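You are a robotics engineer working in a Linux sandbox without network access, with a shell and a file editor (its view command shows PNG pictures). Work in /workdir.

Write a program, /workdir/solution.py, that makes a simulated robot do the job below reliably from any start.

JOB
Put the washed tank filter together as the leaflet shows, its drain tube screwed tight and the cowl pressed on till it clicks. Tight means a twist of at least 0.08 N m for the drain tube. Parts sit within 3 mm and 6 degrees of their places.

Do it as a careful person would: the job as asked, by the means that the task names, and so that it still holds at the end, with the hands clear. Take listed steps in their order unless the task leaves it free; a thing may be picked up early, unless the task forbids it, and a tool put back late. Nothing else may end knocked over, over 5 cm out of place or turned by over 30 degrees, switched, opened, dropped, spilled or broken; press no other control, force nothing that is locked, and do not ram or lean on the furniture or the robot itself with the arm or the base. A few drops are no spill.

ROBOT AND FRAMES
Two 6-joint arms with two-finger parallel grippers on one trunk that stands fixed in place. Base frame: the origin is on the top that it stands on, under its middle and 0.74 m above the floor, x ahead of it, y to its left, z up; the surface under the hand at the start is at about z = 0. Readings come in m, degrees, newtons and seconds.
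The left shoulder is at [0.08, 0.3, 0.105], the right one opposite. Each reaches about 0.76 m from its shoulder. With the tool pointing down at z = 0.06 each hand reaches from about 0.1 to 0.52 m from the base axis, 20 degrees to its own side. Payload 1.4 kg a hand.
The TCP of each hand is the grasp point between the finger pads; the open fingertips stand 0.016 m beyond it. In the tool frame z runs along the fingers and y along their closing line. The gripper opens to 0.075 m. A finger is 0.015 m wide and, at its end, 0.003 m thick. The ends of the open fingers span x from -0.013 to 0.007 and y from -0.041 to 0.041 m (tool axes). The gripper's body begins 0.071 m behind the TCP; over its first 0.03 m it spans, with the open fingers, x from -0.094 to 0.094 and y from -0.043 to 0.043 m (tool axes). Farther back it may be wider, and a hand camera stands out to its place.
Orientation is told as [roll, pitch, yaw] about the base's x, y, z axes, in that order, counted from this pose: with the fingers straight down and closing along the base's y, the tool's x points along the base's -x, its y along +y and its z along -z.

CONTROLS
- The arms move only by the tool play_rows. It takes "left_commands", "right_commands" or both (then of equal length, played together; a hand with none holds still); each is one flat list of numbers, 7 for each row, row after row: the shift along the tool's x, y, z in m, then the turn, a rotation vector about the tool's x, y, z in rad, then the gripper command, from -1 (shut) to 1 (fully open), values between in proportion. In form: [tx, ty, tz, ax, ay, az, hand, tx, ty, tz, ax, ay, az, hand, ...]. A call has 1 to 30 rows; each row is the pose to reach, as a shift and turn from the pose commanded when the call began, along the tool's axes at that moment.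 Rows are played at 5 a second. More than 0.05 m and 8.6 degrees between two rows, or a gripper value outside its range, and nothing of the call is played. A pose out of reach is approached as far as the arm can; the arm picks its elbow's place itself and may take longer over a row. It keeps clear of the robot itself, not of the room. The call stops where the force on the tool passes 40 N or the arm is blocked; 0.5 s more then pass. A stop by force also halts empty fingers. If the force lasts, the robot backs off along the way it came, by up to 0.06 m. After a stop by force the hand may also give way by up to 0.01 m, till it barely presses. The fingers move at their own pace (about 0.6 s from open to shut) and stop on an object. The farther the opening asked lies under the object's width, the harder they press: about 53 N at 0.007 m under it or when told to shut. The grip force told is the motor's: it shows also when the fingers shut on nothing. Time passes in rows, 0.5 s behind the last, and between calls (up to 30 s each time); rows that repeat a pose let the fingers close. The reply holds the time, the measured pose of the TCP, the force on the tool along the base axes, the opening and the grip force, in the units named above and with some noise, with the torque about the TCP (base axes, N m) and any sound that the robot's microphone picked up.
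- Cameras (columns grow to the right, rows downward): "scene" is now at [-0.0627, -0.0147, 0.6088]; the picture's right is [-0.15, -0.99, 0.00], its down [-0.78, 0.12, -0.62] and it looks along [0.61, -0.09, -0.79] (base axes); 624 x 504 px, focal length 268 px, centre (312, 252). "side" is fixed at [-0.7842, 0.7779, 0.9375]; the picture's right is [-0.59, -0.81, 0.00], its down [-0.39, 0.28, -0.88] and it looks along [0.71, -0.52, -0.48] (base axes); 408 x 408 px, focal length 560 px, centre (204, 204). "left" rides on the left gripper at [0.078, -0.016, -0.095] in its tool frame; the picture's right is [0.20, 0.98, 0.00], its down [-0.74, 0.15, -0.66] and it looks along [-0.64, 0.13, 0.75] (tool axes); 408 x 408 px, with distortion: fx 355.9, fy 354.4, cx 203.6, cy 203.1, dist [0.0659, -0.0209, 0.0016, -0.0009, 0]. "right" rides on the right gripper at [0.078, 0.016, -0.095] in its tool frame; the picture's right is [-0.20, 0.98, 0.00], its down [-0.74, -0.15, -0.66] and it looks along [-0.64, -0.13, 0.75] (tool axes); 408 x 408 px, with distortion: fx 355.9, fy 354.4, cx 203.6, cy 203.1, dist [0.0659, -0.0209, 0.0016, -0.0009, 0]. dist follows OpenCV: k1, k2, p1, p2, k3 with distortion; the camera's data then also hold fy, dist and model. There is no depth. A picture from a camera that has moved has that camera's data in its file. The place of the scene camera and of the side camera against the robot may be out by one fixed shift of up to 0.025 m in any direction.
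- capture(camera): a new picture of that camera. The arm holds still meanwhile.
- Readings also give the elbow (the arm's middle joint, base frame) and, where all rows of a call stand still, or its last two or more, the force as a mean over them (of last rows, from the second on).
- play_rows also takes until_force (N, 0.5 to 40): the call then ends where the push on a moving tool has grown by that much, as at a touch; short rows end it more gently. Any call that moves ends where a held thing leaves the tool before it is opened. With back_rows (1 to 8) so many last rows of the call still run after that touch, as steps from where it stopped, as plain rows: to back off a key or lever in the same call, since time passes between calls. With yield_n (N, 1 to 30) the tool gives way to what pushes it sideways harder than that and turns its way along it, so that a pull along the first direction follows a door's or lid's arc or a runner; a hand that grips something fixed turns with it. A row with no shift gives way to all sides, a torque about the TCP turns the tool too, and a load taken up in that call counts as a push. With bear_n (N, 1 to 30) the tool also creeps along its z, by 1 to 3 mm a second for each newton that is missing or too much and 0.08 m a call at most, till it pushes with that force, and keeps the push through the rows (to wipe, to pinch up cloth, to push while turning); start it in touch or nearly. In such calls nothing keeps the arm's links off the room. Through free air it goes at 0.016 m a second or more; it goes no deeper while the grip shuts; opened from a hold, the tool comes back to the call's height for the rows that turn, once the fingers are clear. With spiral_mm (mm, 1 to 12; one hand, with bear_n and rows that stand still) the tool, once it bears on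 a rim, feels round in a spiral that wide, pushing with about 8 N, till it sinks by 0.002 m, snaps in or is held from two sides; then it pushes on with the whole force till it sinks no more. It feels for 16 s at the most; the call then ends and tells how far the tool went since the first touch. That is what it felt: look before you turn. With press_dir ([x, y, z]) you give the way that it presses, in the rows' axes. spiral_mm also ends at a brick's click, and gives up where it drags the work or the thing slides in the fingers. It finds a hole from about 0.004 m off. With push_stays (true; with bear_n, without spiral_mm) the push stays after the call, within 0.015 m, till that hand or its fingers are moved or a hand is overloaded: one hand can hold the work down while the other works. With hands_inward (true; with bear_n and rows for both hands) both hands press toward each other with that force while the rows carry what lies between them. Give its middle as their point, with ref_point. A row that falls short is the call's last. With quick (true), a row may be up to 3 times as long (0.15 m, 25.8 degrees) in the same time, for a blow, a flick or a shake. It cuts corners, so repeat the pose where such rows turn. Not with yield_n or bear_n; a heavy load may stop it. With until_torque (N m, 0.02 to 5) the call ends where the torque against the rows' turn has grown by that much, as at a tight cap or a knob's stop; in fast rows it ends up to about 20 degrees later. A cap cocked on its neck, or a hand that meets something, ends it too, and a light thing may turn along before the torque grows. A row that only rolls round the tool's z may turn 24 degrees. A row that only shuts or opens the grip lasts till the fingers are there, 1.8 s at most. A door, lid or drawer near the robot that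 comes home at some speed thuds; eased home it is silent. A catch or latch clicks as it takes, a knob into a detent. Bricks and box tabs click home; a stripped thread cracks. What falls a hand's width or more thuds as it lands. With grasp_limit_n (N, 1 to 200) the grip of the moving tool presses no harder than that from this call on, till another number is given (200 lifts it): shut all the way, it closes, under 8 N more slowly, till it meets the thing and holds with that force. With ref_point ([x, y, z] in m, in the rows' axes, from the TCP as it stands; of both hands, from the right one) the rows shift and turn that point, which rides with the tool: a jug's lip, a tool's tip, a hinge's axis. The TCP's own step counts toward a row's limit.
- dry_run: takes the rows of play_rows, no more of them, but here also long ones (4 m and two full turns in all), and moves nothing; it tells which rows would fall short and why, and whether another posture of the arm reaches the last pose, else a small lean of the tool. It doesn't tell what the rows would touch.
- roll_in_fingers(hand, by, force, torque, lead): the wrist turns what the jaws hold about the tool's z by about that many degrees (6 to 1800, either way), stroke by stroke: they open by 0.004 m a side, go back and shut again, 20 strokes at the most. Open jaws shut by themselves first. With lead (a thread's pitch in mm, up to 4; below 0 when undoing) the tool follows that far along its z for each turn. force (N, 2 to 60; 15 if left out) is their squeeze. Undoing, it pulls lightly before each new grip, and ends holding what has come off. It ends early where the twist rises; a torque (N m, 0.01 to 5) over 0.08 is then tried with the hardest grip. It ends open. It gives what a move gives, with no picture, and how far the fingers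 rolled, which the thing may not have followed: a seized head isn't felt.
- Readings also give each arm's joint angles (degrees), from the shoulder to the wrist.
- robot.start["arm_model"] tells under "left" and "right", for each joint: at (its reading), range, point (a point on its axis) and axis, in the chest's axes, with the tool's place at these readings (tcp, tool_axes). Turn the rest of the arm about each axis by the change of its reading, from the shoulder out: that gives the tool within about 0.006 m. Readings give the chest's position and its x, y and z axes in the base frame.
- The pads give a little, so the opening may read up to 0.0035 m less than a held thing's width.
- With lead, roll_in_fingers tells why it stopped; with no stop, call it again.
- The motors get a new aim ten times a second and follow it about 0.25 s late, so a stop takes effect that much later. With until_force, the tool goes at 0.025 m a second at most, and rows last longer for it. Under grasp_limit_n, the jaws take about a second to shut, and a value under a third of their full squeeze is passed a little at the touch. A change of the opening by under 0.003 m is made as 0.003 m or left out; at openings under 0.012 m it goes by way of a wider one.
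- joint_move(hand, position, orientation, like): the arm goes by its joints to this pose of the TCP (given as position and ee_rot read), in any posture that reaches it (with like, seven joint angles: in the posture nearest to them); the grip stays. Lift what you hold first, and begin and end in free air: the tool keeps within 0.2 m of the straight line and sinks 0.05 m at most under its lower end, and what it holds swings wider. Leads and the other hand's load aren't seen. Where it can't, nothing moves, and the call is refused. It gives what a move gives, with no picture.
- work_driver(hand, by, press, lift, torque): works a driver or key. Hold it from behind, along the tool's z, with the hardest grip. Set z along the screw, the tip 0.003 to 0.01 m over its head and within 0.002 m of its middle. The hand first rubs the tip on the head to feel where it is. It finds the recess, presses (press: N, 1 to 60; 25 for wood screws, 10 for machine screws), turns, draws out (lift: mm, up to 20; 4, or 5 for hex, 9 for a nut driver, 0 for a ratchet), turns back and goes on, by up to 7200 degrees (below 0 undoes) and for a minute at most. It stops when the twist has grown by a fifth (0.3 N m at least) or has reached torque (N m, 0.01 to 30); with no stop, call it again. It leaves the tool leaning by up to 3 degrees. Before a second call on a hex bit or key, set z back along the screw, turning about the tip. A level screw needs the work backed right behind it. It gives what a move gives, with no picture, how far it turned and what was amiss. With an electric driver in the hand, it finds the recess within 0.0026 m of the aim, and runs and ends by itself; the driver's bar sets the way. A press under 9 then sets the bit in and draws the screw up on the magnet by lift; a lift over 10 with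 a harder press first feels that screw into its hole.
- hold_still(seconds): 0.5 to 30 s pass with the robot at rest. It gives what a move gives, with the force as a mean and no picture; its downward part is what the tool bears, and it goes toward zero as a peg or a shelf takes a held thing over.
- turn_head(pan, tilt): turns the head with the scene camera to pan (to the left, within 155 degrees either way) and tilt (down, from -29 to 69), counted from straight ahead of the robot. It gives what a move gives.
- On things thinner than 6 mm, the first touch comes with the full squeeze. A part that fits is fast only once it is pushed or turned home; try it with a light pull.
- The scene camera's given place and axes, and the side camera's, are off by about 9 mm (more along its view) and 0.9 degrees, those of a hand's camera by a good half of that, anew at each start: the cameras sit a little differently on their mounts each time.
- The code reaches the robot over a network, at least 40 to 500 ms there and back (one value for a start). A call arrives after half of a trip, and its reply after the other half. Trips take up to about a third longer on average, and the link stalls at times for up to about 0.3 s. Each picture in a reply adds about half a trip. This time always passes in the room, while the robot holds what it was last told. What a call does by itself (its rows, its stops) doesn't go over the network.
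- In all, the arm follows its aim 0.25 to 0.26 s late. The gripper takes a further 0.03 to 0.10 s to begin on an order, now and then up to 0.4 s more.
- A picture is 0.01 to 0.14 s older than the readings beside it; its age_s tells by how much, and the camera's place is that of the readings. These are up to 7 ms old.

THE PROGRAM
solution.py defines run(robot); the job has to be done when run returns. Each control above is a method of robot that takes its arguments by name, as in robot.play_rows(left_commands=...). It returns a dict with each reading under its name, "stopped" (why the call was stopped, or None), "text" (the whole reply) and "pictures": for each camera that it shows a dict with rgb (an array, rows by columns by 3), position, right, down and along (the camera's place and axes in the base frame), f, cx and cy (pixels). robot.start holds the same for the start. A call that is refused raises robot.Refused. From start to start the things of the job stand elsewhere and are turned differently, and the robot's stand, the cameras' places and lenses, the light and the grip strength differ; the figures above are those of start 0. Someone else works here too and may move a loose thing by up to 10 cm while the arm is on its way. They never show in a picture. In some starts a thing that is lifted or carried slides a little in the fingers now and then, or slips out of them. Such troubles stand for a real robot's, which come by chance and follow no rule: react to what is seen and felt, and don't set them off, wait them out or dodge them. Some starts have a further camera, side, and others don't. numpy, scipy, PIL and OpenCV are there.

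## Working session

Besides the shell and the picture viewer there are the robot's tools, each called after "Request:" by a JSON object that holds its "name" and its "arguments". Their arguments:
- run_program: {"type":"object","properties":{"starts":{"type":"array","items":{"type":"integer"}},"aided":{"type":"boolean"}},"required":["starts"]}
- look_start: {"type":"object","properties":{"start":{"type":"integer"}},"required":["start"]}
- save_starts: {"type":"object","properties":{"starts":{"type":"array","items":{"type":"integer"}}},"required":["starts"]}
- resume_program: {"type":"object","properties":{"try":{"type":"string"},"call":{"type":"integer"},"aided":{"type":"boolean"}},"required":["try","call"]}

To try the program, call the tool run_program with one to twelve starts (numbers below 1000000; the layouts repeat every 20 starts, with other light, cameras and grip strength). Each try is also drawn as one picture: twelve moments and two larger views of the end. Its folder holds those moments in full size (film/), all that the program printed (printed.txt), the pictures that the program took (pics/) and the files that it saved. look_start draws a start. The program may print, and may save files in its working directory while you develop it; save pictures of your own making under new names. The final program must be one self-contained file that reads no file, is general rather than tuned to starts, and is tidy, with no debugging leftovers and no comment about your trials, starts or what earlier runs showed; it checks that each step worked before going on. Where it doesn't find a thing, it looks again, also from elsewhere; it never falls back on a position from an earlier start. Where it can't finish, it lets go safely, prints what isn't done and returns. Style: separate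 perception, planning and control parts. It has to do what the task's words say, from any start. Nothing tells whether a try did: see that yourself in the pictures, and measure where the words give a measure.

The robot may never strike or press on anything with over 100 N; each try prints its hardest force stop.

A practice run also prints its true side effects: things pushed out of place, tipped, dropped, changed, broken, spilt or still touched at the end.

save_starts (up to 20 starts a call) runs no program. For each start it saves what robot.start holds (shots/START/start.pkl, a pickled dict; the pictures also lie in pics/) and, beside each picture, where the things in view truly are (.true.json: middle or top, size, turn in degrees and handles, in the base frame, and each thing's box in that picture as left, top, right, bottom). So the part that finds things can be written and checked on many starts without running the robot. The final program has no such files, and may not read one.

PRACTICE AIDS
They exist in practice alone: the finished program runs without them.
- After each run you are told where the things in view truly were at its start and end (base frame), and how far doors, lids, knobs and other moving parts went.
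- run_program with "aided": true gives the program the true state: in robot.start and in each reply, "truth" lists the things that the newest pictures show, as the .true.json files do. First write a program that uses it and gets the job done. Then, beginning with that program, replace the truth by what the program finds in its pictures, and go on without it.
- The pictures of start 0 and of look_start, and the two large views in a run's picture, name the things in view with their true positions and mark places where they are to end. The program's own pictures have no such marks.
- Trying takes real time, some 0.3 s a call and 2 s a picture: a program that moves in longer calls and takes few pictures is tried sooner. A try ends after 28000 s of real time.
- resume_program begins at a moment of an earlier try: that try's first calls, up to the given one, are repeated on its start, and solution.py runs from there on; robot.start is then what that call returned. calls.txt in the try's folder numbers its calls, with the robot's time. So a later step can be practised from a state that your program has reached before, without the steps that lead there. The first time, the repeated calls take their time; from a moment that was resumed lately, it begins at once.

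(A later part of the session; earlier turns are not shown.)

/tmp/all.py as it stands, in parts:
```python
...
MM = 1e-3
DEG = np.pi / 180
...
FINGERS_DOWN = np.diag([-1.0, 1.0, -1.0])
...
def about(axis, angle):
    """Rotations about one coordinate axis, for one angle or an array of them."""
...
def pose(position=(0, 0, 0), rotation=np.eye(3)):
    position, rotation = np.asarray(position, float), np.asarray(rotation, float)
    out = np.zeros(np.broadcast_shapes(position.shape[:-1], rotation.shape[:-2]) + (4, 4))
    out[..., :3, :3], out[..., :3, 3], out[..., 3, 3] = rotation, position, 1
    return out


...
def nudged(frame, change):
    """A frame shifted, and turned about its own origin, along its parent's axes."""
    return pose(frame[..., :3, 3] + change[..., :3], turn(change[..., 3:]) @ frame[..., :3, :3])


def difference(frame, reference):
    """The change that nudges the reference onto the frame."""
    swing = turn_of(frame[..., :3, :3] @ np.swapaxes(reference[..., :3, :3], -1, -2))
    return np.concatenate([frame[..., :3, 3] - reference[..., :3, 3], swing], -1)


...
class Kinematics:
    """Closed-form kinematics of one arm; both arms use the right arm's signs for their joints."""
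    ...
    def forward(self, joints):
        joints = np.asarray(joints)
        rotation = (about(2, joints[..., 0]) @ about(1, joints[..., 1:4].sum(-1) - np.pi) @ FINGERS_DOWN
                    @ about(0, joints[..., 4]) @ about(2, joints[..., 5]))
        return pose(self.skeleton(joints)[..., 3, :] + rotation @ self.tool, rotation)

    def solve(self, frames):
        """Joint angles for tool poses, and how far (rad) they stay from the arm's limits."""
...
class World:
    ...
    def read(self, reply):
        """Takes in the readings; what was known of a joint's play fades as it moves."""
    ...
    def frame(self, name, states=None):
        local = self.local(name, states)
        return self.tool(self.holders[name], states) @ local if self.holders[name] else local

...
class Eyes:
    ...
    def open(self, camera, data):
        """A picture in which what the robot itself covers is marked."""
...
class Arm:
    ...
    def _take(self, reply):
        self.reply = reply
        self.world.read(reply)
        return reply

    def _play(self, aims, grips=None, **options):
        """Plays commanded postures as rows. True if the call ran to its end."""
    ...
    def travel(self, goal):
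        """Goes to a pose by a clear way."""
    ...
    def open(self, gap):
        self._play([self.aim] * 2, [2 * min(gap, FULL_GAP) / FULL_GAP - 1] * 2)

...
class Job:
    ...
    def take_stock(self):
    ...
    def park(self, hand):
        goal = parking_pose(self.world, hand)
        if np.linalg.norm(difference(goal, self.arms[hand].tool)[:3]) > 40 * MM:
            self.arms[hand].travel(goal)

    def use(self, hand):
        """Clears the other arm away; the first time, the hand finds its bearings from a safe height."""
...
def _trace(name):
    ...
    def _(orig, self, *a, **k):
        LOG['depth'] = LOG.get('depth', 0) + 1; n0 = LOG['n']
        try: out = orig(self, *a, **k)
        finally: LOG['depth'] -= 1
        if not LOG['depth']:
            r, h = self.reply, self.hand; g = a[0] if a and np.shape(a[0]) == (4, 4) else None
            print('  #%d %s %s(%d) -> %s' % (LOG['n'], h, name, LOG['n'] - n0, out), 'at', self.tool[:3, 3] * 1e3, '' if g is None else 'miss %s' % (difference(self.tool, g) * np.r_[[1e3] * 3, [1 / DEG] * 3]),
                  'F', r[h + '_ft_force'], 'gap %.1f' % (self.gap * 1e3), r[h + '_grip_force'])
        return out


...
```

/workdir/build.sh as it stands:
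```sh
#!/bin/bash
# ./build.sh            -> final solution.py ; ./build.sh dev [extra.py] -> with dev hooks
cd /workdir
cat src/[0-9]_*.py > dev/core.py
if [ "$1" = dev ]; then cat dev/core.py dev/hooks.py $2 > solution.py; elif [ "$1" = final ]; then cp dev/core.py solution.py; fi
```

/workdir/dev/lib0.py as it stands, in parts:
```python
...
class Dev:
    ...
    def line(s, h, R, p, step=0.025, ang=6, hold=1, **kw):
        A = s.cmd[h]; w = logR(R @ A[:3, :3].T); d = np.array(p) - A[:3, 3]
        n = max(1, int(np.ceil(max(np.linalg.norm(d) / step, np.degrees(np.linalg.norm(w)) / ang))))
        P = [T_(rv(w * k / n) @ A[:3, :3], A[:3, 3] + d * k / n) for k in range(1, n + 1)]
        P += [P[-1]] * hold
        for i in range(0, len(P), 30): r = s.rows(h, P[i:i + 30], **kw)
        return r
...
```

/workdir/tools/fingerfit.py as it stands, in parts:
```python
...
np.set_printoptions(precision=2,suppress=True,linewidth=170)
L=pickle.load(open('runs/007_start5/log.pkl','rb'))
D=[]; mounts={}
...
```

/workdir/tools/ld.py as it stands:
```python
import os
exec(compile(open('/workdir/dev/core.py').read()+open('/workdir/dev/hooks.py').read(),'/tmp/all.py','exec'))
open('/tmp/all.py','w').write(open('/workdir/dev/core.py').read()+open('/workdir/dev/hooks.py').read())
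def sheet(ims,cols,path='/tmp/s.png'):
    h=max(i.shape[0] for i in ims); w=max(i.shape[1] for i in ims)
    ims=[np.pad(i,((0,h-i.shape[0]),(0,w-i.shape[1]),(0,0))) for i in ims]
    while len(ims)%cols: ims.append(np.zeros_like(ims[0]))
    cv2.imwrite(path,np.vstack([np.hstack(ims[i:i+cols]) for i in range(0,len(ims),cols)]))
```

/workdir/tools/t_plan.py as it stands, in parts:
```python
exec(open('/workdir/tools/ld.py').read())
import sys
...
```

```bash
cd /workdir && cat > tools/stiff.py <<'E'
import pickle,numpy as np,sys,glob
exec(open('/workdir/tools/ld.py').read())
import matplotlib; matplotlib.use('Agg'); import matplotlib.pyplot as plt
st=pickle.load(open('/workdir/shots/5/start.pkl','rb'))
def jac(K,q):
    T=K.forward(q); return difference(K.forward(q+1e-6*np.eye(6)),T).T/1e-6
rows=[]
for run in sys.argv[1:]:
  L=pickle.load(open(glob.glob(f'/workdir/runs/{run}*')[0]+'/log.pkl','rb'))
  for p in L['plays']:
    if not p['ok'] or 'bear_n' in p['k']: continue
    h=p['hand']; K=Kinematics(st,h); r=L['calls'][p['n']-1][2]
    tau=jac(K,p['q1']).T@np.r_[r[h+'_ft_force'],r[h+'_wrist_torque']]
    rows.append((p['aims'][-1]-p['q1'],tau,p['q1']-p['q0'],p['aims'][-1]-(p['aims'][-2] if len(p['aims'])>1 else p['a0']),p['q1']))
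lag,tau,dq,last,q=map(np.array,zip(*rows))
fig,ax=plt.subplots(3,6,figsize=(20,10))
for j in range(6):
    ax[0,j].scatter(lag[:,j]/DEG,tau[:,j],c=np.sign(dq[:,j])*(np.abs(dq[:,j])>.3*DEG),cmap='coolwarm'); ax[0,j].set_title('tau vs lag %d'%j); ax[0,j].grid()
    ax[1,j].scatter(np.arcsinh(dq[:,j]/DEG*5),lag[:,j]/DEG); ax[1,j].set_title('lag vs asinh(5dq)'); ax[1,j].grid()
    ax[2,j].plot(lag[:,j]/DEG,'.-'); ax[2,j].grid()
plt.tight_layout(); plt.savefig('/tmp/s.png',dpi=80)
E
python3 tools/stiff.py 009
```

```text
Traceback (most recent call last):
  File "/workdir/tools/stiff.py", line 3, in <module>
    import matplotlib; matplotlib.use('Agg'); import matplotlib.pyplot as plt
    ^^^^^^^^^^^^^^^^^
ModuleNotFoundError: No module named 'matplotlib'
```

View /tmp/s.png

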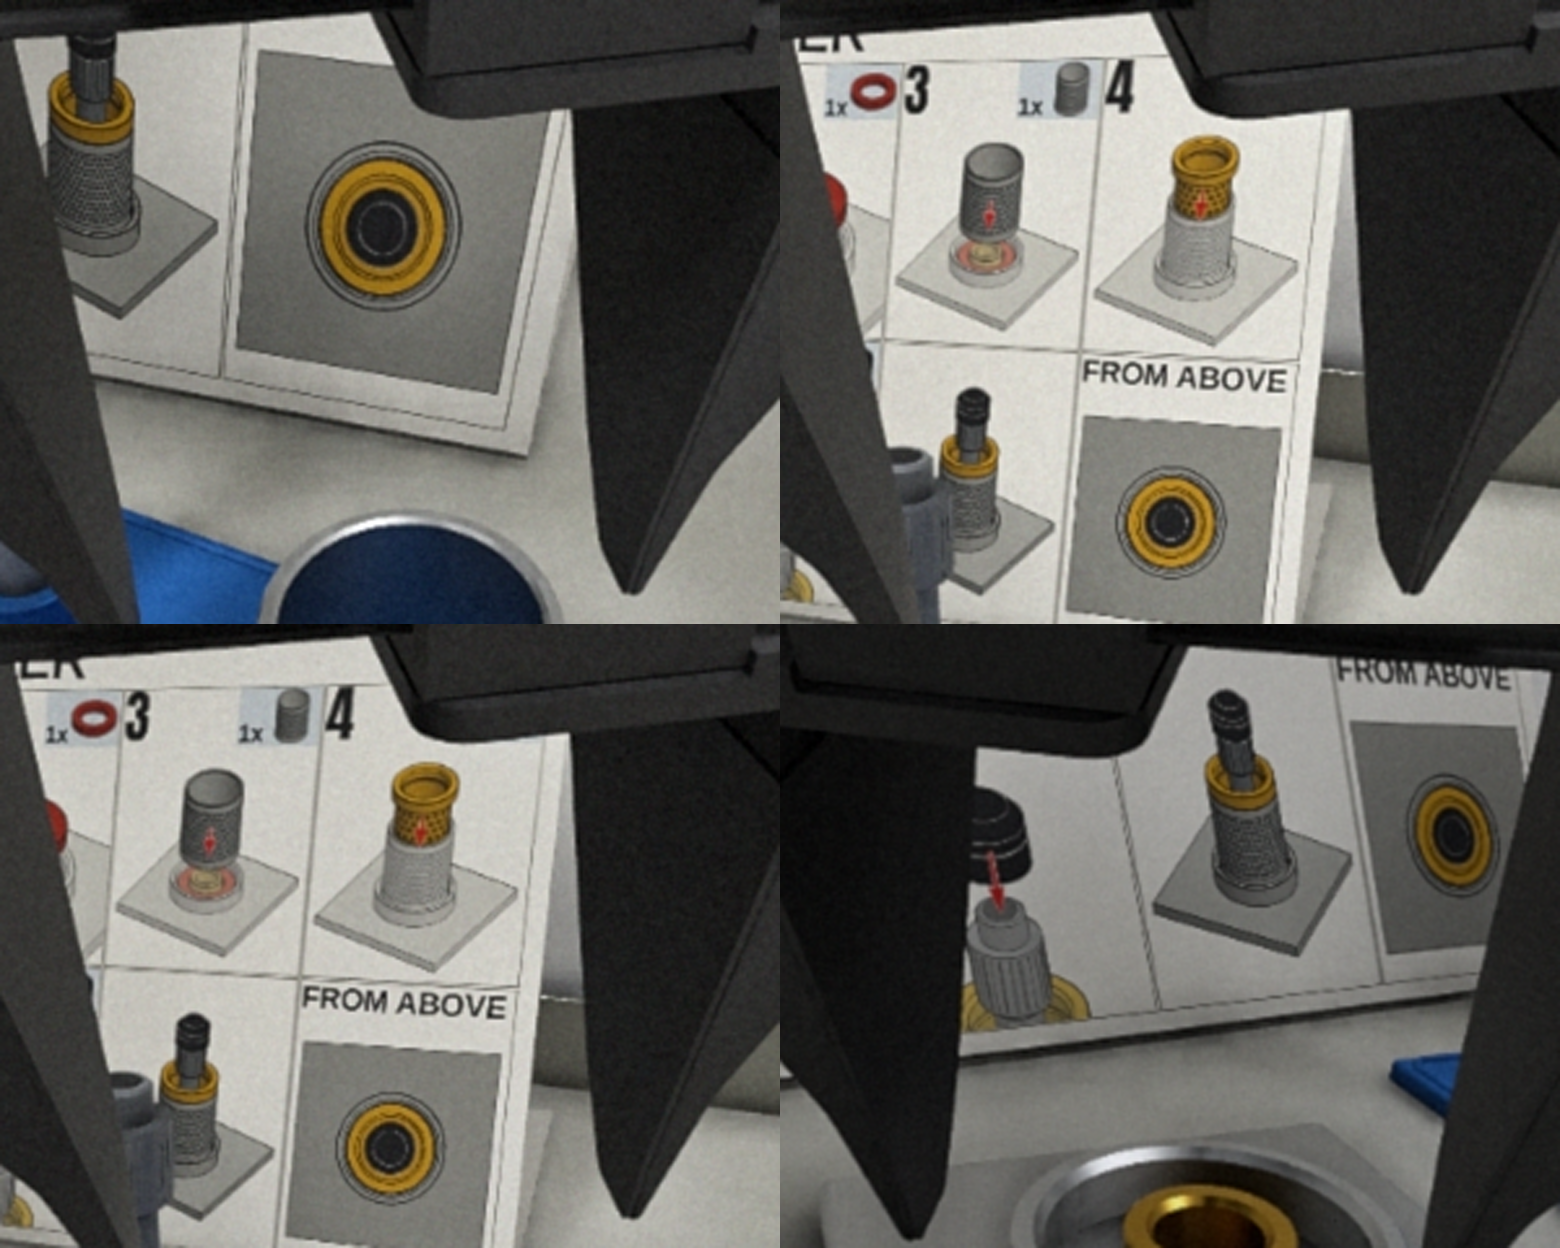

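```bash
cd /workdir && cat >> tools/ld.py <<'E'
def plot(x,y,title='',c=None,size=(260,240),line=False):
    x,y=np.asarray(x,float),np.asarray(y,float); W,H=size; im=np.full((H,W,3),255,np.uint8)
    lo=np.array([x.min(),y.min()]); hi=np.array([x.max(),y.max()]); pad=(hi-lo)*.06+1e-9; lo-=pad; hi+=pad
    P=lambda a,b:(int(30+(a-lo[0])/(hi[0]-lo[0])*(W-34)),int(H-16-(b-lo[1])/(hi[1]-lo[1])*(H-32)))
    for k in (0,1):
        s=10**np.floor(np.log10((hi[k]-lo[k])/2.5)); s*=max(m for m in (1,2,5) if s*m<=(hi[k]-lo[k])/2.5)
        for v in np.arange(np.ceil(lo[k]/s)*s,hi[k],s):
            a,b=(P(v,lo[1]),P(v,hi[1])) if k==0 else (P(lo[0],v),P(hi[0],v))
            cv2.line(im,a,b,(120,)*3 if abs(v)<s/9 else (220,)*3); cv2.putText(im,'%.3g'%(round(v/s)*s),(a[0]-8,H-4) if k==0 else (0,a[1]+3),0,.33,(0,0,0),1,cv2.LINE_AA)
    for i in range(len(x)):
        col=(0,0,0) if c is None else [(255,0,0),(0,160,0),(0,0,255),(200,0,200),(0,160,200)][int(c[i])%5]
        cv2.circle(im,P(x[i],y[i]),2,col,-1,cv2.LINE_AA)
        if line and i: cv2.line(im,P(x[i-1],y[i-1]),P(x[i],y[i]),(150,)*3)
    cv2.putText(im,title,(34,12),0,.42,(0,0,200),1,cv2.LINE_AA); return im
E
python3 - <<'E'
s=open('/workdir/tools/stiff.py').read()
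s=s.replace("import matplotlib; matplotlib.use('Agg'); import matplotlib.pyplot as plt\n","")
s=s[:s.index('fig,ax')]+'''ims=[plot(lag[:,j]/DEG,tau[:,j],'tau/lag %d'%j,1+np.sign(dq[:,j])*(np.abs(dq[:,j])>.3*DEG)) for j in range(6)]
ims+=[plot(np.arcsinh(dq[:,j]/DEG*5),lag[:,j]/DEG,'lag/asinh(5dq)') for j in range(6)]
ims+=[plot(np.arange(len(lag)),lag[:,j]/DEG,'lag',line=True) for j in range(6)]
sheet(ims,6)
'''
open('/workdir/tools/stiff.py','w').write(s)
E
python3 tools/stiff.py 009
```

```text
(no output)
```

View /tmp/s.png

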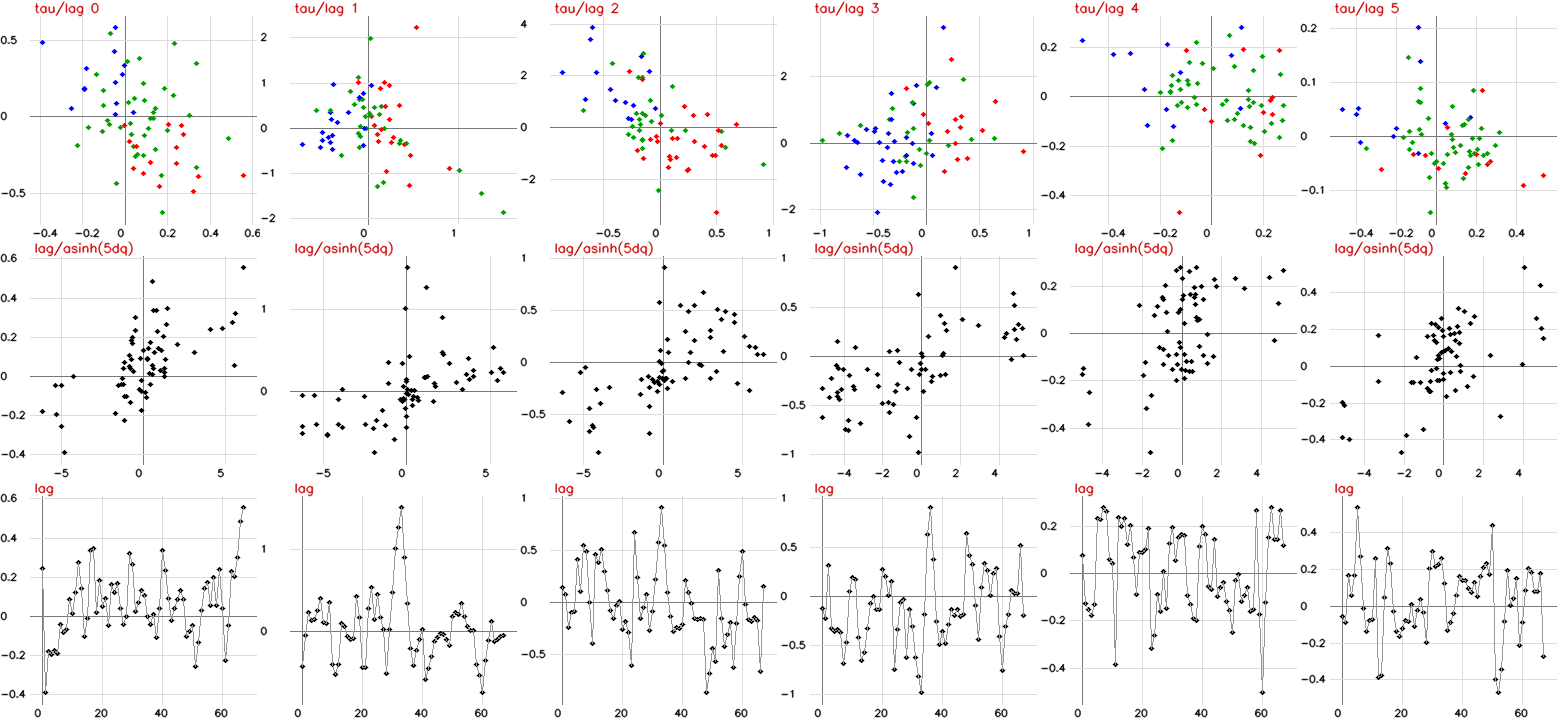

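```bash
cd /workdir && cat > dev/x1.py <<'E'

def _run(robot):
    st = pickle.load(open('/workdir/shots/5/start.pkl', 'rb')) if 'arm_model' not in robot.start else robot.start
    job = Job(robot); w = job.world
    job.park('left'); arm = job.arms['left'] if False else None
E
cat > dev/x1.py <<'E'

def _run(robot):
    job = Job(robot); w = job.world
    job.take_stock()
    arm = job.use('left')
    arm.travel(pose(w.frame('sump')[:3, 3] + [0, 0, .10], about(2, -35 * DEG) @ about(1, -20 * DEG) @ FINGERS_DOWN))
    def show(tag):
        r = arm.reply
        print(tag, 't %.1f' % r['clock'], 'aim', (arm.aim - a0) / DEG, 'q', (w.joints['left'] - a0) / DEG, 'F', r['left_ft_force'])
    a0 = arm.aim.copy(); show('arrive')
    for i in range(4):
        arm._take(job.robot.hold_still(seconds=[.5, 1, 2, 4][i])); show('hold')
    sg = np.array([1, 1, -1, 1, 1, 1])
    for v in list(np.arange(1, 9)) + list(np.arange(7, -9, -1)) + list(np.arange(-7, 1)):
        arm._play([a0 + sg * v * .12 * DEG]); show('stair')
    for amp in (3, -3, 1, -1, 1, -1):
        arm._play([a0 + sg * amp * DEG * k for k in (.5, 1)]); show('jump')
        arm._take(job.robot.hold_still(seconds=.5)); show('hold')
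        arm._take(job.robot.hold_still(seconds=2)); show('hold')
        arm.open(.06 if amp > 0 else .075); show('grip')
    for rep in range(2):
        arm._play([a0 + sg * amp * DEG for amp in (1, -.8, .6, -.45, .3, -.2, .1, 0)]); show('degauss')
        arm._take(job.robot.hold_still(seconds=2)); show('hold')
        arm._play([a0 + sg * amp * DEG for amp in (1, 2, 2, 1, 0)]); show('from +')
        arm._play([a0 - sg * amp * DEG for amp in (1, 2, 2, 1, 0)]); show('from -')
    job.park('left')
E
./build.sh dev dev/x1.py
```

```text
(no output)
```

Request:
{"name": "run_program", "arguments": {"starts": [5]}}

```text
start 5: the program ran to its end; ended at 106 s after 76 calls; force stops 0; side effects: none; picture: runs/010_start5/film.png
truly, at the start (base frame, m): sump seal middle [0.273, -0.03, 0.013], turned 90.0 degrees; mesh filter middle [0.375, -0.132, 0.043], turned 90.0 degrees; crumb basket middle [0.273, -0.132, 0.034], turned 90.0 degrees; drain tube middle [0.383, -0.018, 0.077], turned 90.0 degrees; tube cowl middle [0.325, -0.075, 0.021], turned 90.0 degrees; filter sump middle [0.325, 0.13, 0.014], turned -90.0 degrees; blue filter board middle [0.325, -0.08, 0.014], turned -90.0 degrees; leaflet middle [0.573, 0.089, 0.133], turned -83.0 degrees; amber water glass middle [0.348, -0.584, 0.041], turned 90.0 degrees; wash jet middle [0.326, 0.6, 0.023], turned 90.0 degrees; wash jet middle [0.264, 0.6, 0.023], turned 90.0 degrees; blue jet board middle [0.295, 0.63, 0.01], turned -90.0 degrees; wash jet middle [0.202, 0.6, 0.023], turned 90.0 degrees; wash jet middle [0.326, 0.66, 0.023], turned 90.0 degrees; green water glass middle [0.152, -0.584, 0.044], turned 90.0 degrees; drive jet middle [0.264, 0.66, 0.023], turned 90.0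 degrees
truly, at the end (base frame, m): 
, 0.8]
   #58 hold_still {'seconds': 2} -> None | 
hold t 74.5 aim [-1. -1.  1. -1. -1. -1.] q [-0.77 -0.59  0.72 -0.54 -0.63 -0.71] F [1.7, -0.5, 0.4]
  #59 left open(1) -> None at [314.61 125.09 100.12]  F [2.6, -0.7, 0.3] gap 74.9 0.0
grip t 75.5 aim [-1. -1.  1. -1. -1. -1.] q [-0.79 -0.77  0.92 -0.86 -0.64 -0.72] F [2.6, -0.7, 0.3]
jump t 76.5 aim [ 1.  1. -1.  1.  1.  1.] q [ 0.89  0.26 -0.14  0.27  0.81  0.72] F [-2.6, -0.4, -0.9]
   #61 hold_still {'seconds': 0.5} -> None | 
hold t 77.6 aim [ 1.  1. -1.  1.  1.  1.] q [ 0.89  0.26 -0.14  0.27  0.81  0.72] F [-2.1, 0.5, -1.0]
   #62 hold_still {'seconds': 2} -> None | 
hold t 80.2 aim [ 1.  1. -1.  1.  1.  1.] q [ 0.9   0.28 -0.18  0.29  0.81  0.73] F [-2.4, 0.5, -1.4]
  #63 left open(1) -> None at [317.13 128.14  99.68]  F [-1.6, 1.6, -1.5] gap 60.1 0.1
grip t 81.4 aim [ 1.  1. -1.  1.  1.  1.] q [ 0.86  0.75 -0.76  0.9   0.83  0.78] F [-1.6, 1.6, -1.5]
jump t 82.4 aim [-1. -1.  1. -1. -1. -1.] q [-0.89 -0.72  0.87 -0.76 -0.74 -0.72] F [4.0, -1.9, 2.2]
   #65 hold_still {'seconds': 0.5} -> None | 
hold t 83.4 aim [-1. -1.  1. -1. -1. -1.] q [-0.91 -0.72  0.92 -0.81 -0.75 -0.74] F [2.0, -0.9, 2.0]
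   #66 hold_still {'seconds': 2} -> None | 
hold t 86.0 aim [-1. -1.  1. -1. -1. -1.] q [-0.91 -0.72  0.92 -0.81 -0.75 -0.74] F [1.5, -1.2, -0.1]
  #67 left open(1) -> None at [313.86 125.26  99.91]  F [1.9, 0.3, 0.3] gap 74.9 0.1
grip t 87.2 aim [-1. -1.  1. -1. -1. -1.] q [-0.91 -1.    1.22 -1.02 -0.75 -0.74] F [1.9, 0.3, 0.3]
degauss t 89.4 aim [0. 0. 0. 0. 0. 0.] q [-0.04 -0.13  0.18 -0.07  0.05  0.14] F [0.2, -0.1, -0.9]
   #69 hold_still {'seconds': 2} -> None | 
hold t 92.0 aim [0. 0. 0. 0. 0. 0.] q [-0.04 -0.13  0.18 -0.07  0.05  0.14] F [0.2, -0.1, 0.8]
from + t 93.6 aim [0. 0. 0. 0. 0. 0.] q [ 0.17  0.63 -0.5   0.45  0.2   0.25] F [2.4, 0.1, 0.7]
from - t 95.1 aim [0. 0. 0. 0. 0. 0.] q [-0.27 -0.61  0.65 -0.56 -0.32 -0.25] F [-1.6, 1.1, -1.1]
degauss t 97.3 aim [0. 0. 0. 0. 0. 0.] q [ 0.01  0.09 -0.07 -0.03  0.03  0.09] F [0.2, -0.6, 0.6]
   #73 hold_still {'seconds': 2} -> None | 
hold t 99.9 aim [0. 0. 0. 0. 0. 0.] q [ 0.01  0.09 -0.07 -0.03  0.03  0.09] F [0.2, -1.0, -0.5]
from + t 101.5 aim [0. 0. 0. 0. 0. 0.] q [ 0.12  0.21 -0.15  0.33  0.26  0.38] F [5.5, -3.5, 2.3]
from - t 103.1 aim [0. 0. 0. 0. 0. 0.] q [-0.33 -0.27  0.34 -0.29 -0.25 -0.31] F [-0.1, 0.9, 0.2]
  #76 left travel(1) -> True at [257.53 342.13 191.26] miss [ 1.9   0.75  1.26 -0.1  -0.06 -0.39] F [2.4, -0.7, 3.0] gap 74.9 0.1
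```

```bash
cd /workdir && grep -E '^(arrive|hold|stair|jump|grip|degauss|from)' runs/010_start5/printed.txt | cut -c1-130 | head -62
```

```text
arrive t 17.1 aim [0. 0. 0. 0. 0. 0.] q [-0.49  0.31 -0.34  0.22 -0.25 -0.09] F [3.6, -1.8, 1.5]
hold t 18.1 aim [0. 0. 0. 0. 0. 0.] q [-0.28  0.37 -0.37  0.19 -0.14 -0.08] F [2.1, -0.8, 1.2]
hold t 19.7 aim [0. 0. 0. 0. 0. 0.] q [-0.26  0.35 -0.36  0.19 -0.14 -0.06] F [1.2, -2.0, 0.9]
hold t 22.3 aim [0. 0. 0. 0. 0. 0.] q [-0.26  0.36 -0.34  0.17 -0.14 -0.06] F [1.1, -1.6, 0.7]
hold t 26.9 aim [0. 0. 0. 0. 0. 0.] q [-0.26  0.33 -0.31  0.17 -0.14 -0.06] F [0.7, -1.5, 0.9]
stair t 27.7 aim [ 0.12  0.12 -0.12  0.12  0.12  0.12] q [-0.24  0.32 -0.28  0.15 -0.13 -0.04] F [1.6, -0.3, 1.5]
stair t 28.5 aim [ 0.24  0.24 -0.24  0.24  0.24  0.24] q [-0.04  0.32 -0.15  0.21 -0.09  0.05] F [-3.1, 1.6, -2.8]
stair t 29.3 aim [ 0.36  0.36 -0.36  0.36  0.36  0.36] q [-0.05  0.3  -0.15  0.23 -0.09  0.04] F [0.3, 0.0, -0.6]
stair t 30.1 aim [ 0.48  0.48 -0.48  0.48  0.48  0.48] q [ 0.1   0.3  -0.19  0.28 -0.13  0.18] F [0.3, -0.1, 0.2]
stair t 30.9 aim [ 0.6  0.6 -0.6  0.6  0.6  0.6] q [ 0.32  0.4  -0.46  0.54  0.18  0.19] F [1.4, -1.3, 1.4]
stair t 31.7 aim [ 0.72  0.72 -0.72  0.72  0.72  0.72] q [ 0.33  0.41 -0.44  0.52  0.14  0.12] F [-1.1, 0.2, -0.4]
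stair t 32.5 aim [ 0.84  0.84 -0.84  0.84  0.84  0.84] q [ 0.7   0.66 -0.75  0.79  0.61  0.73] F [-2.1, 0.4, -1.9]
stair t 33.2 aim [ 0.96  0.96 -0.96  0.96  0.96  0.96] q [ 0.7   0.66 -0.75  0.79  0.61  0.73] F [-2.3, 0.2, -0.3]
stair t 34.0 aim [ 0.84  0.84 -0.84  0.84  0.84  0.84] q [ 0.69  0.64 -0.75  0.81  0.6   0.72] F [0.1, -0.4, -1.0]
stair t 34.8 aim [ 0.72  0.72 -0.72  0.72  0.72  0.72] q [ 0.7   0.65 -0.77  0.81  0.61  0.73] F [-1.6, 0.5, -0.6]
stair t 35.6 aim [ 0.6  0.6 -0.6  0.6  0.6  0.6] q [ 0.43  0.63 -0.79  0.85  0.44  0.57] F [-0.3, 0.8, -0.8]
stair t 36.4 aim [ 0.48  0.48 -0.48  0.48  0.48  0.48] q [ 0.5   0.63 -0.79  0.85  0.47  0.64] F [-0.1, -1.0, 0.3]
stair t 37.2 aim [ 0.36  0.36 -0.36  0.36  0.36  0.36] q [ 0.53  0.64 -0.81  0.85  0.54  0.57] F [0.6, 0.5, 0.2]
stair t 38.0 aim [ 0.24  0.24 -0.24  0.24  0.24  0.24] q [ 0.24  0.48 -0.49  0.59  0.21  0.49] F [2.4, -0.3, 1.7]
stair t 38.8 aim [ 0.12  0.12 -0.12  0.12  0.12  0.12] q [ 0.05  0.46 -0.4   0.52  0.17  0.41] F [0.9, 0.6, -0.1]
stair t 39.6 aim [0. 0. 0. 0. 0. 0.] q [ 0.01  0.3  -0.24  0.23 -0.01  0.  ] F [2.5, -1.0, 0.8]
stair t 40.3 aim [-0.12 -0.12  0.12 -0.12 -0.12 -0.12] q [-0.05  0.04 -0.01  0.15 -0.03 -0.05] F [2.2, 0.1, 1.3]
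stair t 41.1 aim [-0.24 -0.24  0.24 -0.24 -0.24 -0.24] q [-0.05  0.04 -0.01  0.15 -0.03 -0.05] F [1.0, 0.0, 0.8]
stair t 41.9 aim [-0.36 -0.36  0.36 -0.36 -0.36 -0.36] q [-0.11 -0.09  0.07 -0.1   0.04 -0.11] F [4.1, -2.2, 1.6]
stair t 42.7 aim [-0.48 -0.48  0.48 -0.48 -0.48 -0.48] q [-0.2  -0.09  0.1  -0.12 -0.09 -0.18] F [2.8, -0.9, 0.0]
stair t 43.5 aim [-0.6 -0.6  0.6 -0.6 -0.6 -0.6] q [-0.4  -0.12  0.13 -0.12 -0.18 -0.37] F [2.2, -1.1, 0.4]
stair t 44.3 aim [-0.72 -0.72  0.72 -0.72 -0.72 -0.72] q [-0.4  -0.12  0.13 -0.12 -0.18 -0.37] F [1.4, 0.6, 0.3]
stair t 45.1 aim [-0.84 -0.84  0.84 -0.84 -0.84 -0.84] q [-0.61 -0.62  0.9  -0.88 -0.61 -0.65] F [3.8, -4.2, 1.8]
stair t 45.9 aim [-0.96 -0.96  0.96 -0.96 -0.96 -0.96] q [-0.76 -0.68  0.88 -0.91 -0.63 -0.7 ] F [1.6, -1.0, 0.4]
stair t 46.7 aim [-0.84 -0.84  0.84 -0.84 -0.84 -0.84] q [-0.76 -0.68  0.88 -0.91 -0.63 -0.7 ] F [1.0, -1.1, 1.0]
stair t 47.5 aim [-0.72 -0.72  0.72 -0.72 -0.72 -0.72] q [-0.76 -0.58  0.78 -0.71 -0.63 -0.7 ] F [-1.0, 0.2, -0.4]
stair t 48.3 aim [-0.6 -0.6  0.6 -0.6 -0.6 -0.6] q [-0.76 -0.66  0.89 -0.83 -0.63 -0.7 ] F [-0.2, 0.8, -1.2]
stair t 49.1 aim [-0.48 -0.48  0.48 -0.48 -0.48 -0.48] q [-0.64 -0.65  0.9  -0.86 -0.58 -0.58] F [-0.5, 0.6, -0.2]
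stair t 49.9 aim [-0.36 -0.36  0.36 -0.36 -0.36 -0.36] q [-0.53 -0.66  0.91 -0.86 -0.58 -0.58] F [-1.9, -0.3, -0.9]
stair t 50.6 aim [-0.24 -0.24  0.24 -0.24 -0.24 -0.24] q [-0.41 -0.45  0.45 -0.41 -0.41 -0.65] F [-1.8, 1.0, -1.2]
stair t 51.4 aim [-0.12 -0.12  0.12 -0.12 -0.12 -0.12] q [-0.23 -0.43  0.39 -0.37 -0.33 -0.49] F [-2.3, -0.4, -0.4]
stair t 52.2 aim [0. 0. 0. 0. 0. 0.] q [-0.26 -0.41  0.36 -0.37 -0.35 -0.52] F [-1.5, 0.1, -0.6]
jump t 53.3 aim [ 3.  3. -3.  3.  3.  3.] q [ 2.84  2.67 -2.72  2.84  2.87  2.73] F [-6.4, 2.3, -3.3]
hold t 54.4 aim [ 3.  3. -3.  3.  3.  3.] q [ 2.81  2.7  -2.76  2.86  2.89  2.8 ] F [-2.7, 0.8, -1.2]
hold t 56.9 aim [ 3.  3. -3.  3.  3.  3.] q [ 2.82  2.71 -2.8   2.89  2.9   2.81] F [-1.1, 1.0, -1.1]
grip t 58.1 aim [ 3.  3. -3.  3.  3.  3.] q [ 2.74  2.72 -2.79  2.86  2.87  2.73] F [-0.5, -0.2, 0.5]
jump t 59.1 aim [-3. -3.  3. -3. -3. -3.] q [-2.98 -2.77  2.84 -2.88 -2.85 -3.01] F [4.8, -1.8, 2.5]
hold t 60.2 aim [-3. -3.  3. -3. -3. -3.] q [-2.93 -2.78  2.87 -2.91 -2.68 -2.89] F [2.6, -0.5, 1.6]
hold t 62.8 aim [-3. -3.  3. -3. -3. -3.] q [-2.94 -2.71  2.8  -2.81 -2.68 -2.9 ] F [2.2, -1.1, 0.9]
grip t 64.0 aim [-3. -3.  3. -3. -3. -3.] q [-3.07 -2.7   2.8  -2.8  -2.9  -2.92] F [1.6, -0.8, 1.0]
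jump t 64.9 aim [ 1.  1. -1.  1.  1.  1.] q [ 0.9   0.68 -0.73  0.74  0.91  0.73] F [1.9, -3.7, 1.7]
hold t 66.0 aim [ 1.  1. -1.  1.  1.  1.] q [ 0.84  0.68 -0.71  0.72  0.79  0.68] F [-1.4, 0.7, -0.9]
hold t 68.6 aim [ 1.  1. -1.  1.  1.  1.] q [ 0.85  0.7  -0.72  0.72  0.79  0.69] F [-1.0, -0.4, 0.0]
grip t 69.8 aim [ 1.  1. -1.  1.  1.  1.] q [ 0.86  0.72 -0.79  0.77  0.81  0.97] F [0.3, -0.8, 0.8]
jump t 70.8 aim [-1. -1.  1. -1. -1. -1.] q [-0.8  -0.58  0.74 -0.56 -0.75 -0.74] F [-1.8, 3.1, -1.3]
hold t 71.9 aim [-1. -1.  1. -1. -1. -1.] q [-0.76 -0.6   0.74 -0.54 -0.63 -0.69] F [1.7, 0.0, 0.8]
hold t 74.5 aim [-1. -1.  1. -1. -1. -1.] q [-0.77 -0.59  0.72 -0.54 -0.63 -0.71] F [1.7, -0.5, 0.4]
grip t 75.5 aim [-1. -1.  1. -1. -1. -1.] q [-0.79 -0.77  0.92 -0.86 -0.64 -0.72] F [2.6, -0.7, 0.3]
jump t 76.5 aim [ 1.  1. -1.  1.  1.  1.] q [ 0.89  0.26 -0.14  0.27  0.81  0.72] F [-2.6, -0.4, -0.9]
hold t 77.6 aim [ 1.  1. -1.  1.  1.  1.] q [ 0.89  0.26 -0.14  0.27  0.81  0.72] F [-2.1, 0.5, -1.0]
hold t 80.2 aim [ 1.  1. -1.  1.  1.  1.] q [ 0.9   0.28 -0.18  0.29  0.81  0.73] F [-2.4, 0.5, -1.4]
grip t 81.4 aim [ 1.  1. -1.  1.  1.  1.] q [ 0.86  0.75 -0.76  0.9   0.83  0.78] F [-1.6, 1.6, -1.5]
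jump t 82.4 aim [-1. -1.  1. -1. -1. -1.] q [-0.89 -0.72  0.87 -0.76 -0.74 -0.72] F [4.0, -1.9, 2.2]
hold t 83.4 aim [-1. -1.  1. -1. -1. -1.] q [-0.91 -0.72  0.92 -0.81 -0.75 -0.74] F [2.0, -0.9, 2.0]
hold t 86.0 aim [-1. -1.  1. -1. -1. -1.] q [-0.91 -0.72  0.92 -0.81 -0.75 -0.74] F [1.5, -1.2, -0.1]
grip t 87.2 aim [-1. -1.  1. -1. -1. -1.] q [-0.91 -1.    1.22 -1.02 -0.75 -0.74] F [1.9, 0.3, 0.3]
degauss t 89.4 aim [0. 0. 0. 0. 0. 0.] q [-0.04 -0.13  0.18 -0.07  0.05  0.14] F [0.2, -0.1, -0.9]
```

```bash
cd /workdir && cat > dev/x1.py <<'E'

def _run(robot):
    job = Job(robot); w = job.world
    job.take_stock()
    arm = job.use('left')
    T0 = pose(w.frame('sump')[:3, 3] + [0, 0, .12], about(2, -35 * DEG) @ about(1, -20 * DEG) @ FINGERS_DOWN)
    arm.travel(T0)
    K = arm.kinematics; T0 = K.forward(arm.aim); rng = np.random.default_rng(1); out = []
    for i in range(240):
        variant = i % 6; size = (1, 3, 12)[(i // 6) % 3]
        q0 = w.joints['left'].copy(); T = K.forward(q0)
        pull = np.clip((T0[:3, 3] - T[:3, 3]) / .03, -1, 1)
        d = np.r_[(rng.normal(size=3) * .7 + pull) * size * MM, difference(T0, T)[3:] * .5 + rng.normal(size=3) * size * .05 * DEG]
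        q = K.solve(nudged(T, d))[0]; dq = q - q0
        ff = np.clip(dq / (.05 * DEG), -1, 1) * .22 * DEG
        lead = [q0 + dq * .5] if size > 5 else []
        rows = {0: [q], 1: [q, q], 2: [q, q, q], 3: [q + ff] * 2, 4: [q + 2.5 * ff, q], 5: [q + 2.5 * ff, q - ff, q]}[variant]
        arm._play(lead + rows)
        out.append((variant, size, q0, q, w.joints['left'].copy(), difference(K.forward(w.joints['left']), K.forward(q))))
    pickle.dump(out, open('x.pkl', 'wb'))
    job.park('left')
E
./build.sh dev dev/x1.py
```

```text
(no output)
```

Request:
{"name": "run_program", "arguments": {"starts": [5]}}

```text
start 5: the program ran to its end; ended at 282 s after 248 calls; force stops 0; side effects: none; picture: runs/011_start5/film.png
truly, at the start (base frame, m): sump seal middle [0.273, -0.03, 0.013], turned 90.0 degrees; mesh filter middle [0.375, -0.132, 0.043], turned 90.0 degrees; crumb basket middle [0.273, -0.132, 0.034], turned 90.0 degrees; drain tube middle [0.383, -0.018, 0.077], turned 90.0 degrees; tube cowl middle [0.325, -0.075, 0.021], turned 90.0 degrees; filter sump middle [0.325, 0.13, 0.014], turned -90.0 degrees; blue filter board middle [0.325, -0.08, 0.014], turned -90.0 degrees; leaflet middle [0.573, 0.089, 0.133], turned -83.0 degrees; amber water glass middle [0.348, -0.584, 0.041], turned 90.0 degrees; wash jet middle [0.326, 0.6, 0.023], turned 90.0 degrees; wash jet middle [0.264, 0.6, 0.023], turned 90.0 degrees; blue jet board middle [0.295, 0.63, 0.01], turned -90.0 degrees; wash jet middle [0.202, 0.6, 0.023], turned 90.0 degrees; wash jet middle [0.326, 0.66, 0.023], turned 90.0 degrees; green water glass middle [0.152, -0.584, 0.044], turned 90.0 degrees; drive jet middle [0.264, 0.66, 0.023], turned 90.0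 degrees
truly, at the end (base frame, m): 
  #1 left travel(1) -> True at [256.55 341.11 190.  ] miss [ 0.92 -0.27 -0.   -0.1   0.49 -0.2 ] F [3.9, -1.1, 3.0] gap 74.9 0.0
  #2 right travel(1) -> True at [ 256.34 -340.61  190.3 ] miss [0.71 1.17 0.3  0.17 0.37 0.34] F [2.3, 0.3, 1.7] gap 74.9 0.2
  #3 left travel(1) -> True at [235.26 168.11 152.6 ] miss [ 1.24  0.89  0.71 -0.7  -0.49  0.5 ] F [-1.2, 2.5, -1.5] gap 74.9 0.1
  #4 look left corr [-16.14   8.19   0.04]: sump q0.62 n378 s3 | seal q0.77 n50 s2 | board q0.87 n47 s0 | tube q0.85 n26 s1
  #5 left travel(1) -> True at [247.09  -7.9  136.79] miss [-2.19  0.99 -0.5   0.46  0.08 -0.19] F [2.8, -2.3, 1.0] gap 74.9 0.1
  #6 look left corr [ 3.14 -1.06 -4.27]: basket q0.84 n146 s3 | seal q0.69 n131 s1 | board q0.84 n139 s1 | mesh q0.62 n146 s3 | cowl q0.73 n79 s1 | tube q0.74 n37 s0
  #7 left travel(1) -> True at [315.48 124.12 120.17] miss [ 1.82 -2.77  0.15  0.16  0.1  -0.27] F [1.7, -3.2, 1.2] gap 74.9 0.0
  #248 left travel(1) -> True at [257.62 340.84 191.05] miss [ 1.99 -0.54  1.05  0.09 -0.54 -0.64] F [4.3, 1.0, 3.9] gap 74.9 0.1
```

```bash
cd /workdir && python3 - <<'E'
exec(open('tools/ld.py').read())
o=pickle.load(open('runs/011_start5/x.pkl','rb'))
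for v in range(6):
    for s in (1,3,12):
        e=np.array([x[5][:3] for x in o if x[0]==v and x[1]==s])*1e3
        r=np.array([np.cos(-35*DEG),np.sin(-35*DEG),0]); t=np.array([-r[1],r[0],0])
        l=np.array([(x[3]-x[4])*np.sign(x[3]-x[2]) for x in o if x[0]==v and x[1]==s])/DEG
        print(v,s,'rms radial %.2f tang %.2f z %.2f'%tuple(np.sqrt((a**2).mean()) for a in (e@r,e@t,e[:,2])),'lag',l.mean(0),'sd',l.std(0))
ims=[]
for v in (0,1,2,3):
    X=[x for x in o if x[0]==v]
    for j in range(6): ims.append(plot([np.arcsinh(5*(x[3]-x[2])[j]/DEG) for x in X],[(x[3]-x[4])[j]/DEG for x in X],'v%d j%d'%(v,j),[(1,3,12).index(x[1]) for x in X],size=(260,200)))
sheet(ims,6)
E
```

```text
0 1 rms radial 0.58 tang 0.49 z 0.67 lag [0.04 0.19 0.24 0.22 0.13 0.14] sd [0.11 0.15 0.1  0.15 0.11 0.13]
0 3 rms radial 0.83 tang 0.60 z 0.86 lag [0.13 0.21 0.14 0.13 0.13 0.09] sd [0.12 0.15 0.15 0.19 0.14 0.14]
0 12 rms radial 1.00 tang 0.95 z 1.76 lag [0.15 0.22 0.24 0.16 0.19 0.21] sd [0.12 0.08 0.15 0.17 0.2  0.17]
1 1 rms radial 0.69 tang 0.33 z 0.59 lag [0.04 0.26 0.26 0.28 0.16 0.2 ] sd [0.12 0.15 0.14 0.2  0.13 0.15]
1 3 rms radial 1.01 tang 0.66 z 1.23 lag [0.08 0.19 0.18 0.27 0.06 0.21] sd [0.1  0.1  0.2  0.18 0.06 0.11]
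1 12 rms radial 1.04 tang 0.76 z 1.58 lag [0.19 0.25 0.27 0.24 0.22 0.23] sd [0.12 0.14 0.2  0.2  0.17 0.15]
2 1 rms radial 0.64 tang 0.43 z 0.68 lag [0.06 0.24 0.25 0.26 0.13 0.16] sd [0.09 0.15 0.22 0.22 0.12 0.15]
2 3 rms radial 0.76 tang 0.80 z 1.14 lag [0.16 0.21 0.26 0.29 0.16 0.13] sd [0.14 0.17 0.21 0.25 0.11 0.09]
2 12 rms radial 1.17 tang 0.73 z 1.58 lag [0.11 0.26 0.33 0.25 0.16 0.16] sd [0.15 0.14 0.15 0.21 0.18 0.15]
3 1 rms radial 0.64 tang 0.53 z 0.41 lag [-0.06  0.1   0.12  0.16  0.03 -0.02] sd [0.09 0.17 0.2  0.19 0.15 0.14]
3 3 rms radial 0.59 tang 0.63 z 0.62 lag [-0.03  0.12  0.11  0.09  0.12  0.02] sd [0.12 0.17 0.22 0.23 0.11 0.12]
3 12 rms radial 0.67 tang 0.66 z 0.75 lag [-0.04  0.08  0.13  0.12  0.04  0.02] sd [0.09 0.11 0.18 0.17 0.17 0.11]
4 1 rms radial 0.78 tang 0.38 z 0.44 lag [-0.   -0.07 -0.06 -0.   -0.06 -0.02] sd [0.1  0.14 0.13 0.14 0.14 0.09]
4 3 rms radial 0.71 tang 0.54 z 0.64 lag [ 0.02 -0.01 -0.01 -0.03 -0.11 -0.09] sd [0.13 0.13 0.06 0.18 0.12 0.12]
4 12 rms radial 0.51 tang 0.46 z 0.51 lag [ 0.04 -0.01  0.02  0.02  0.02 -0.01] sd [0.08 0.13 0.14 0.17 0.13 0.17]
5 1 rms radial 0.63 tang 0.44 z 0.27 lag [-0.03 -0.    0.03  0.13  0.01 -0.  ] sd [0.07 0.09 0.11 0.09 0.09 0.11]
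5 3 rms radial 0.75 tang 0.33 z 0.52 lag [ 0.01  0.05  0.04  0.15 -0.02 -0.03] sd [0.08 0.16 0.21 0.17 0.12 0.12]
5 12 rms radial 0.55 tang 0.51 z 0.53 lag [0.05 0.13 0.1  0.07 0.13 0.06] sd [0.11 0.14 0.14 0.17 0.16 0.14]
```

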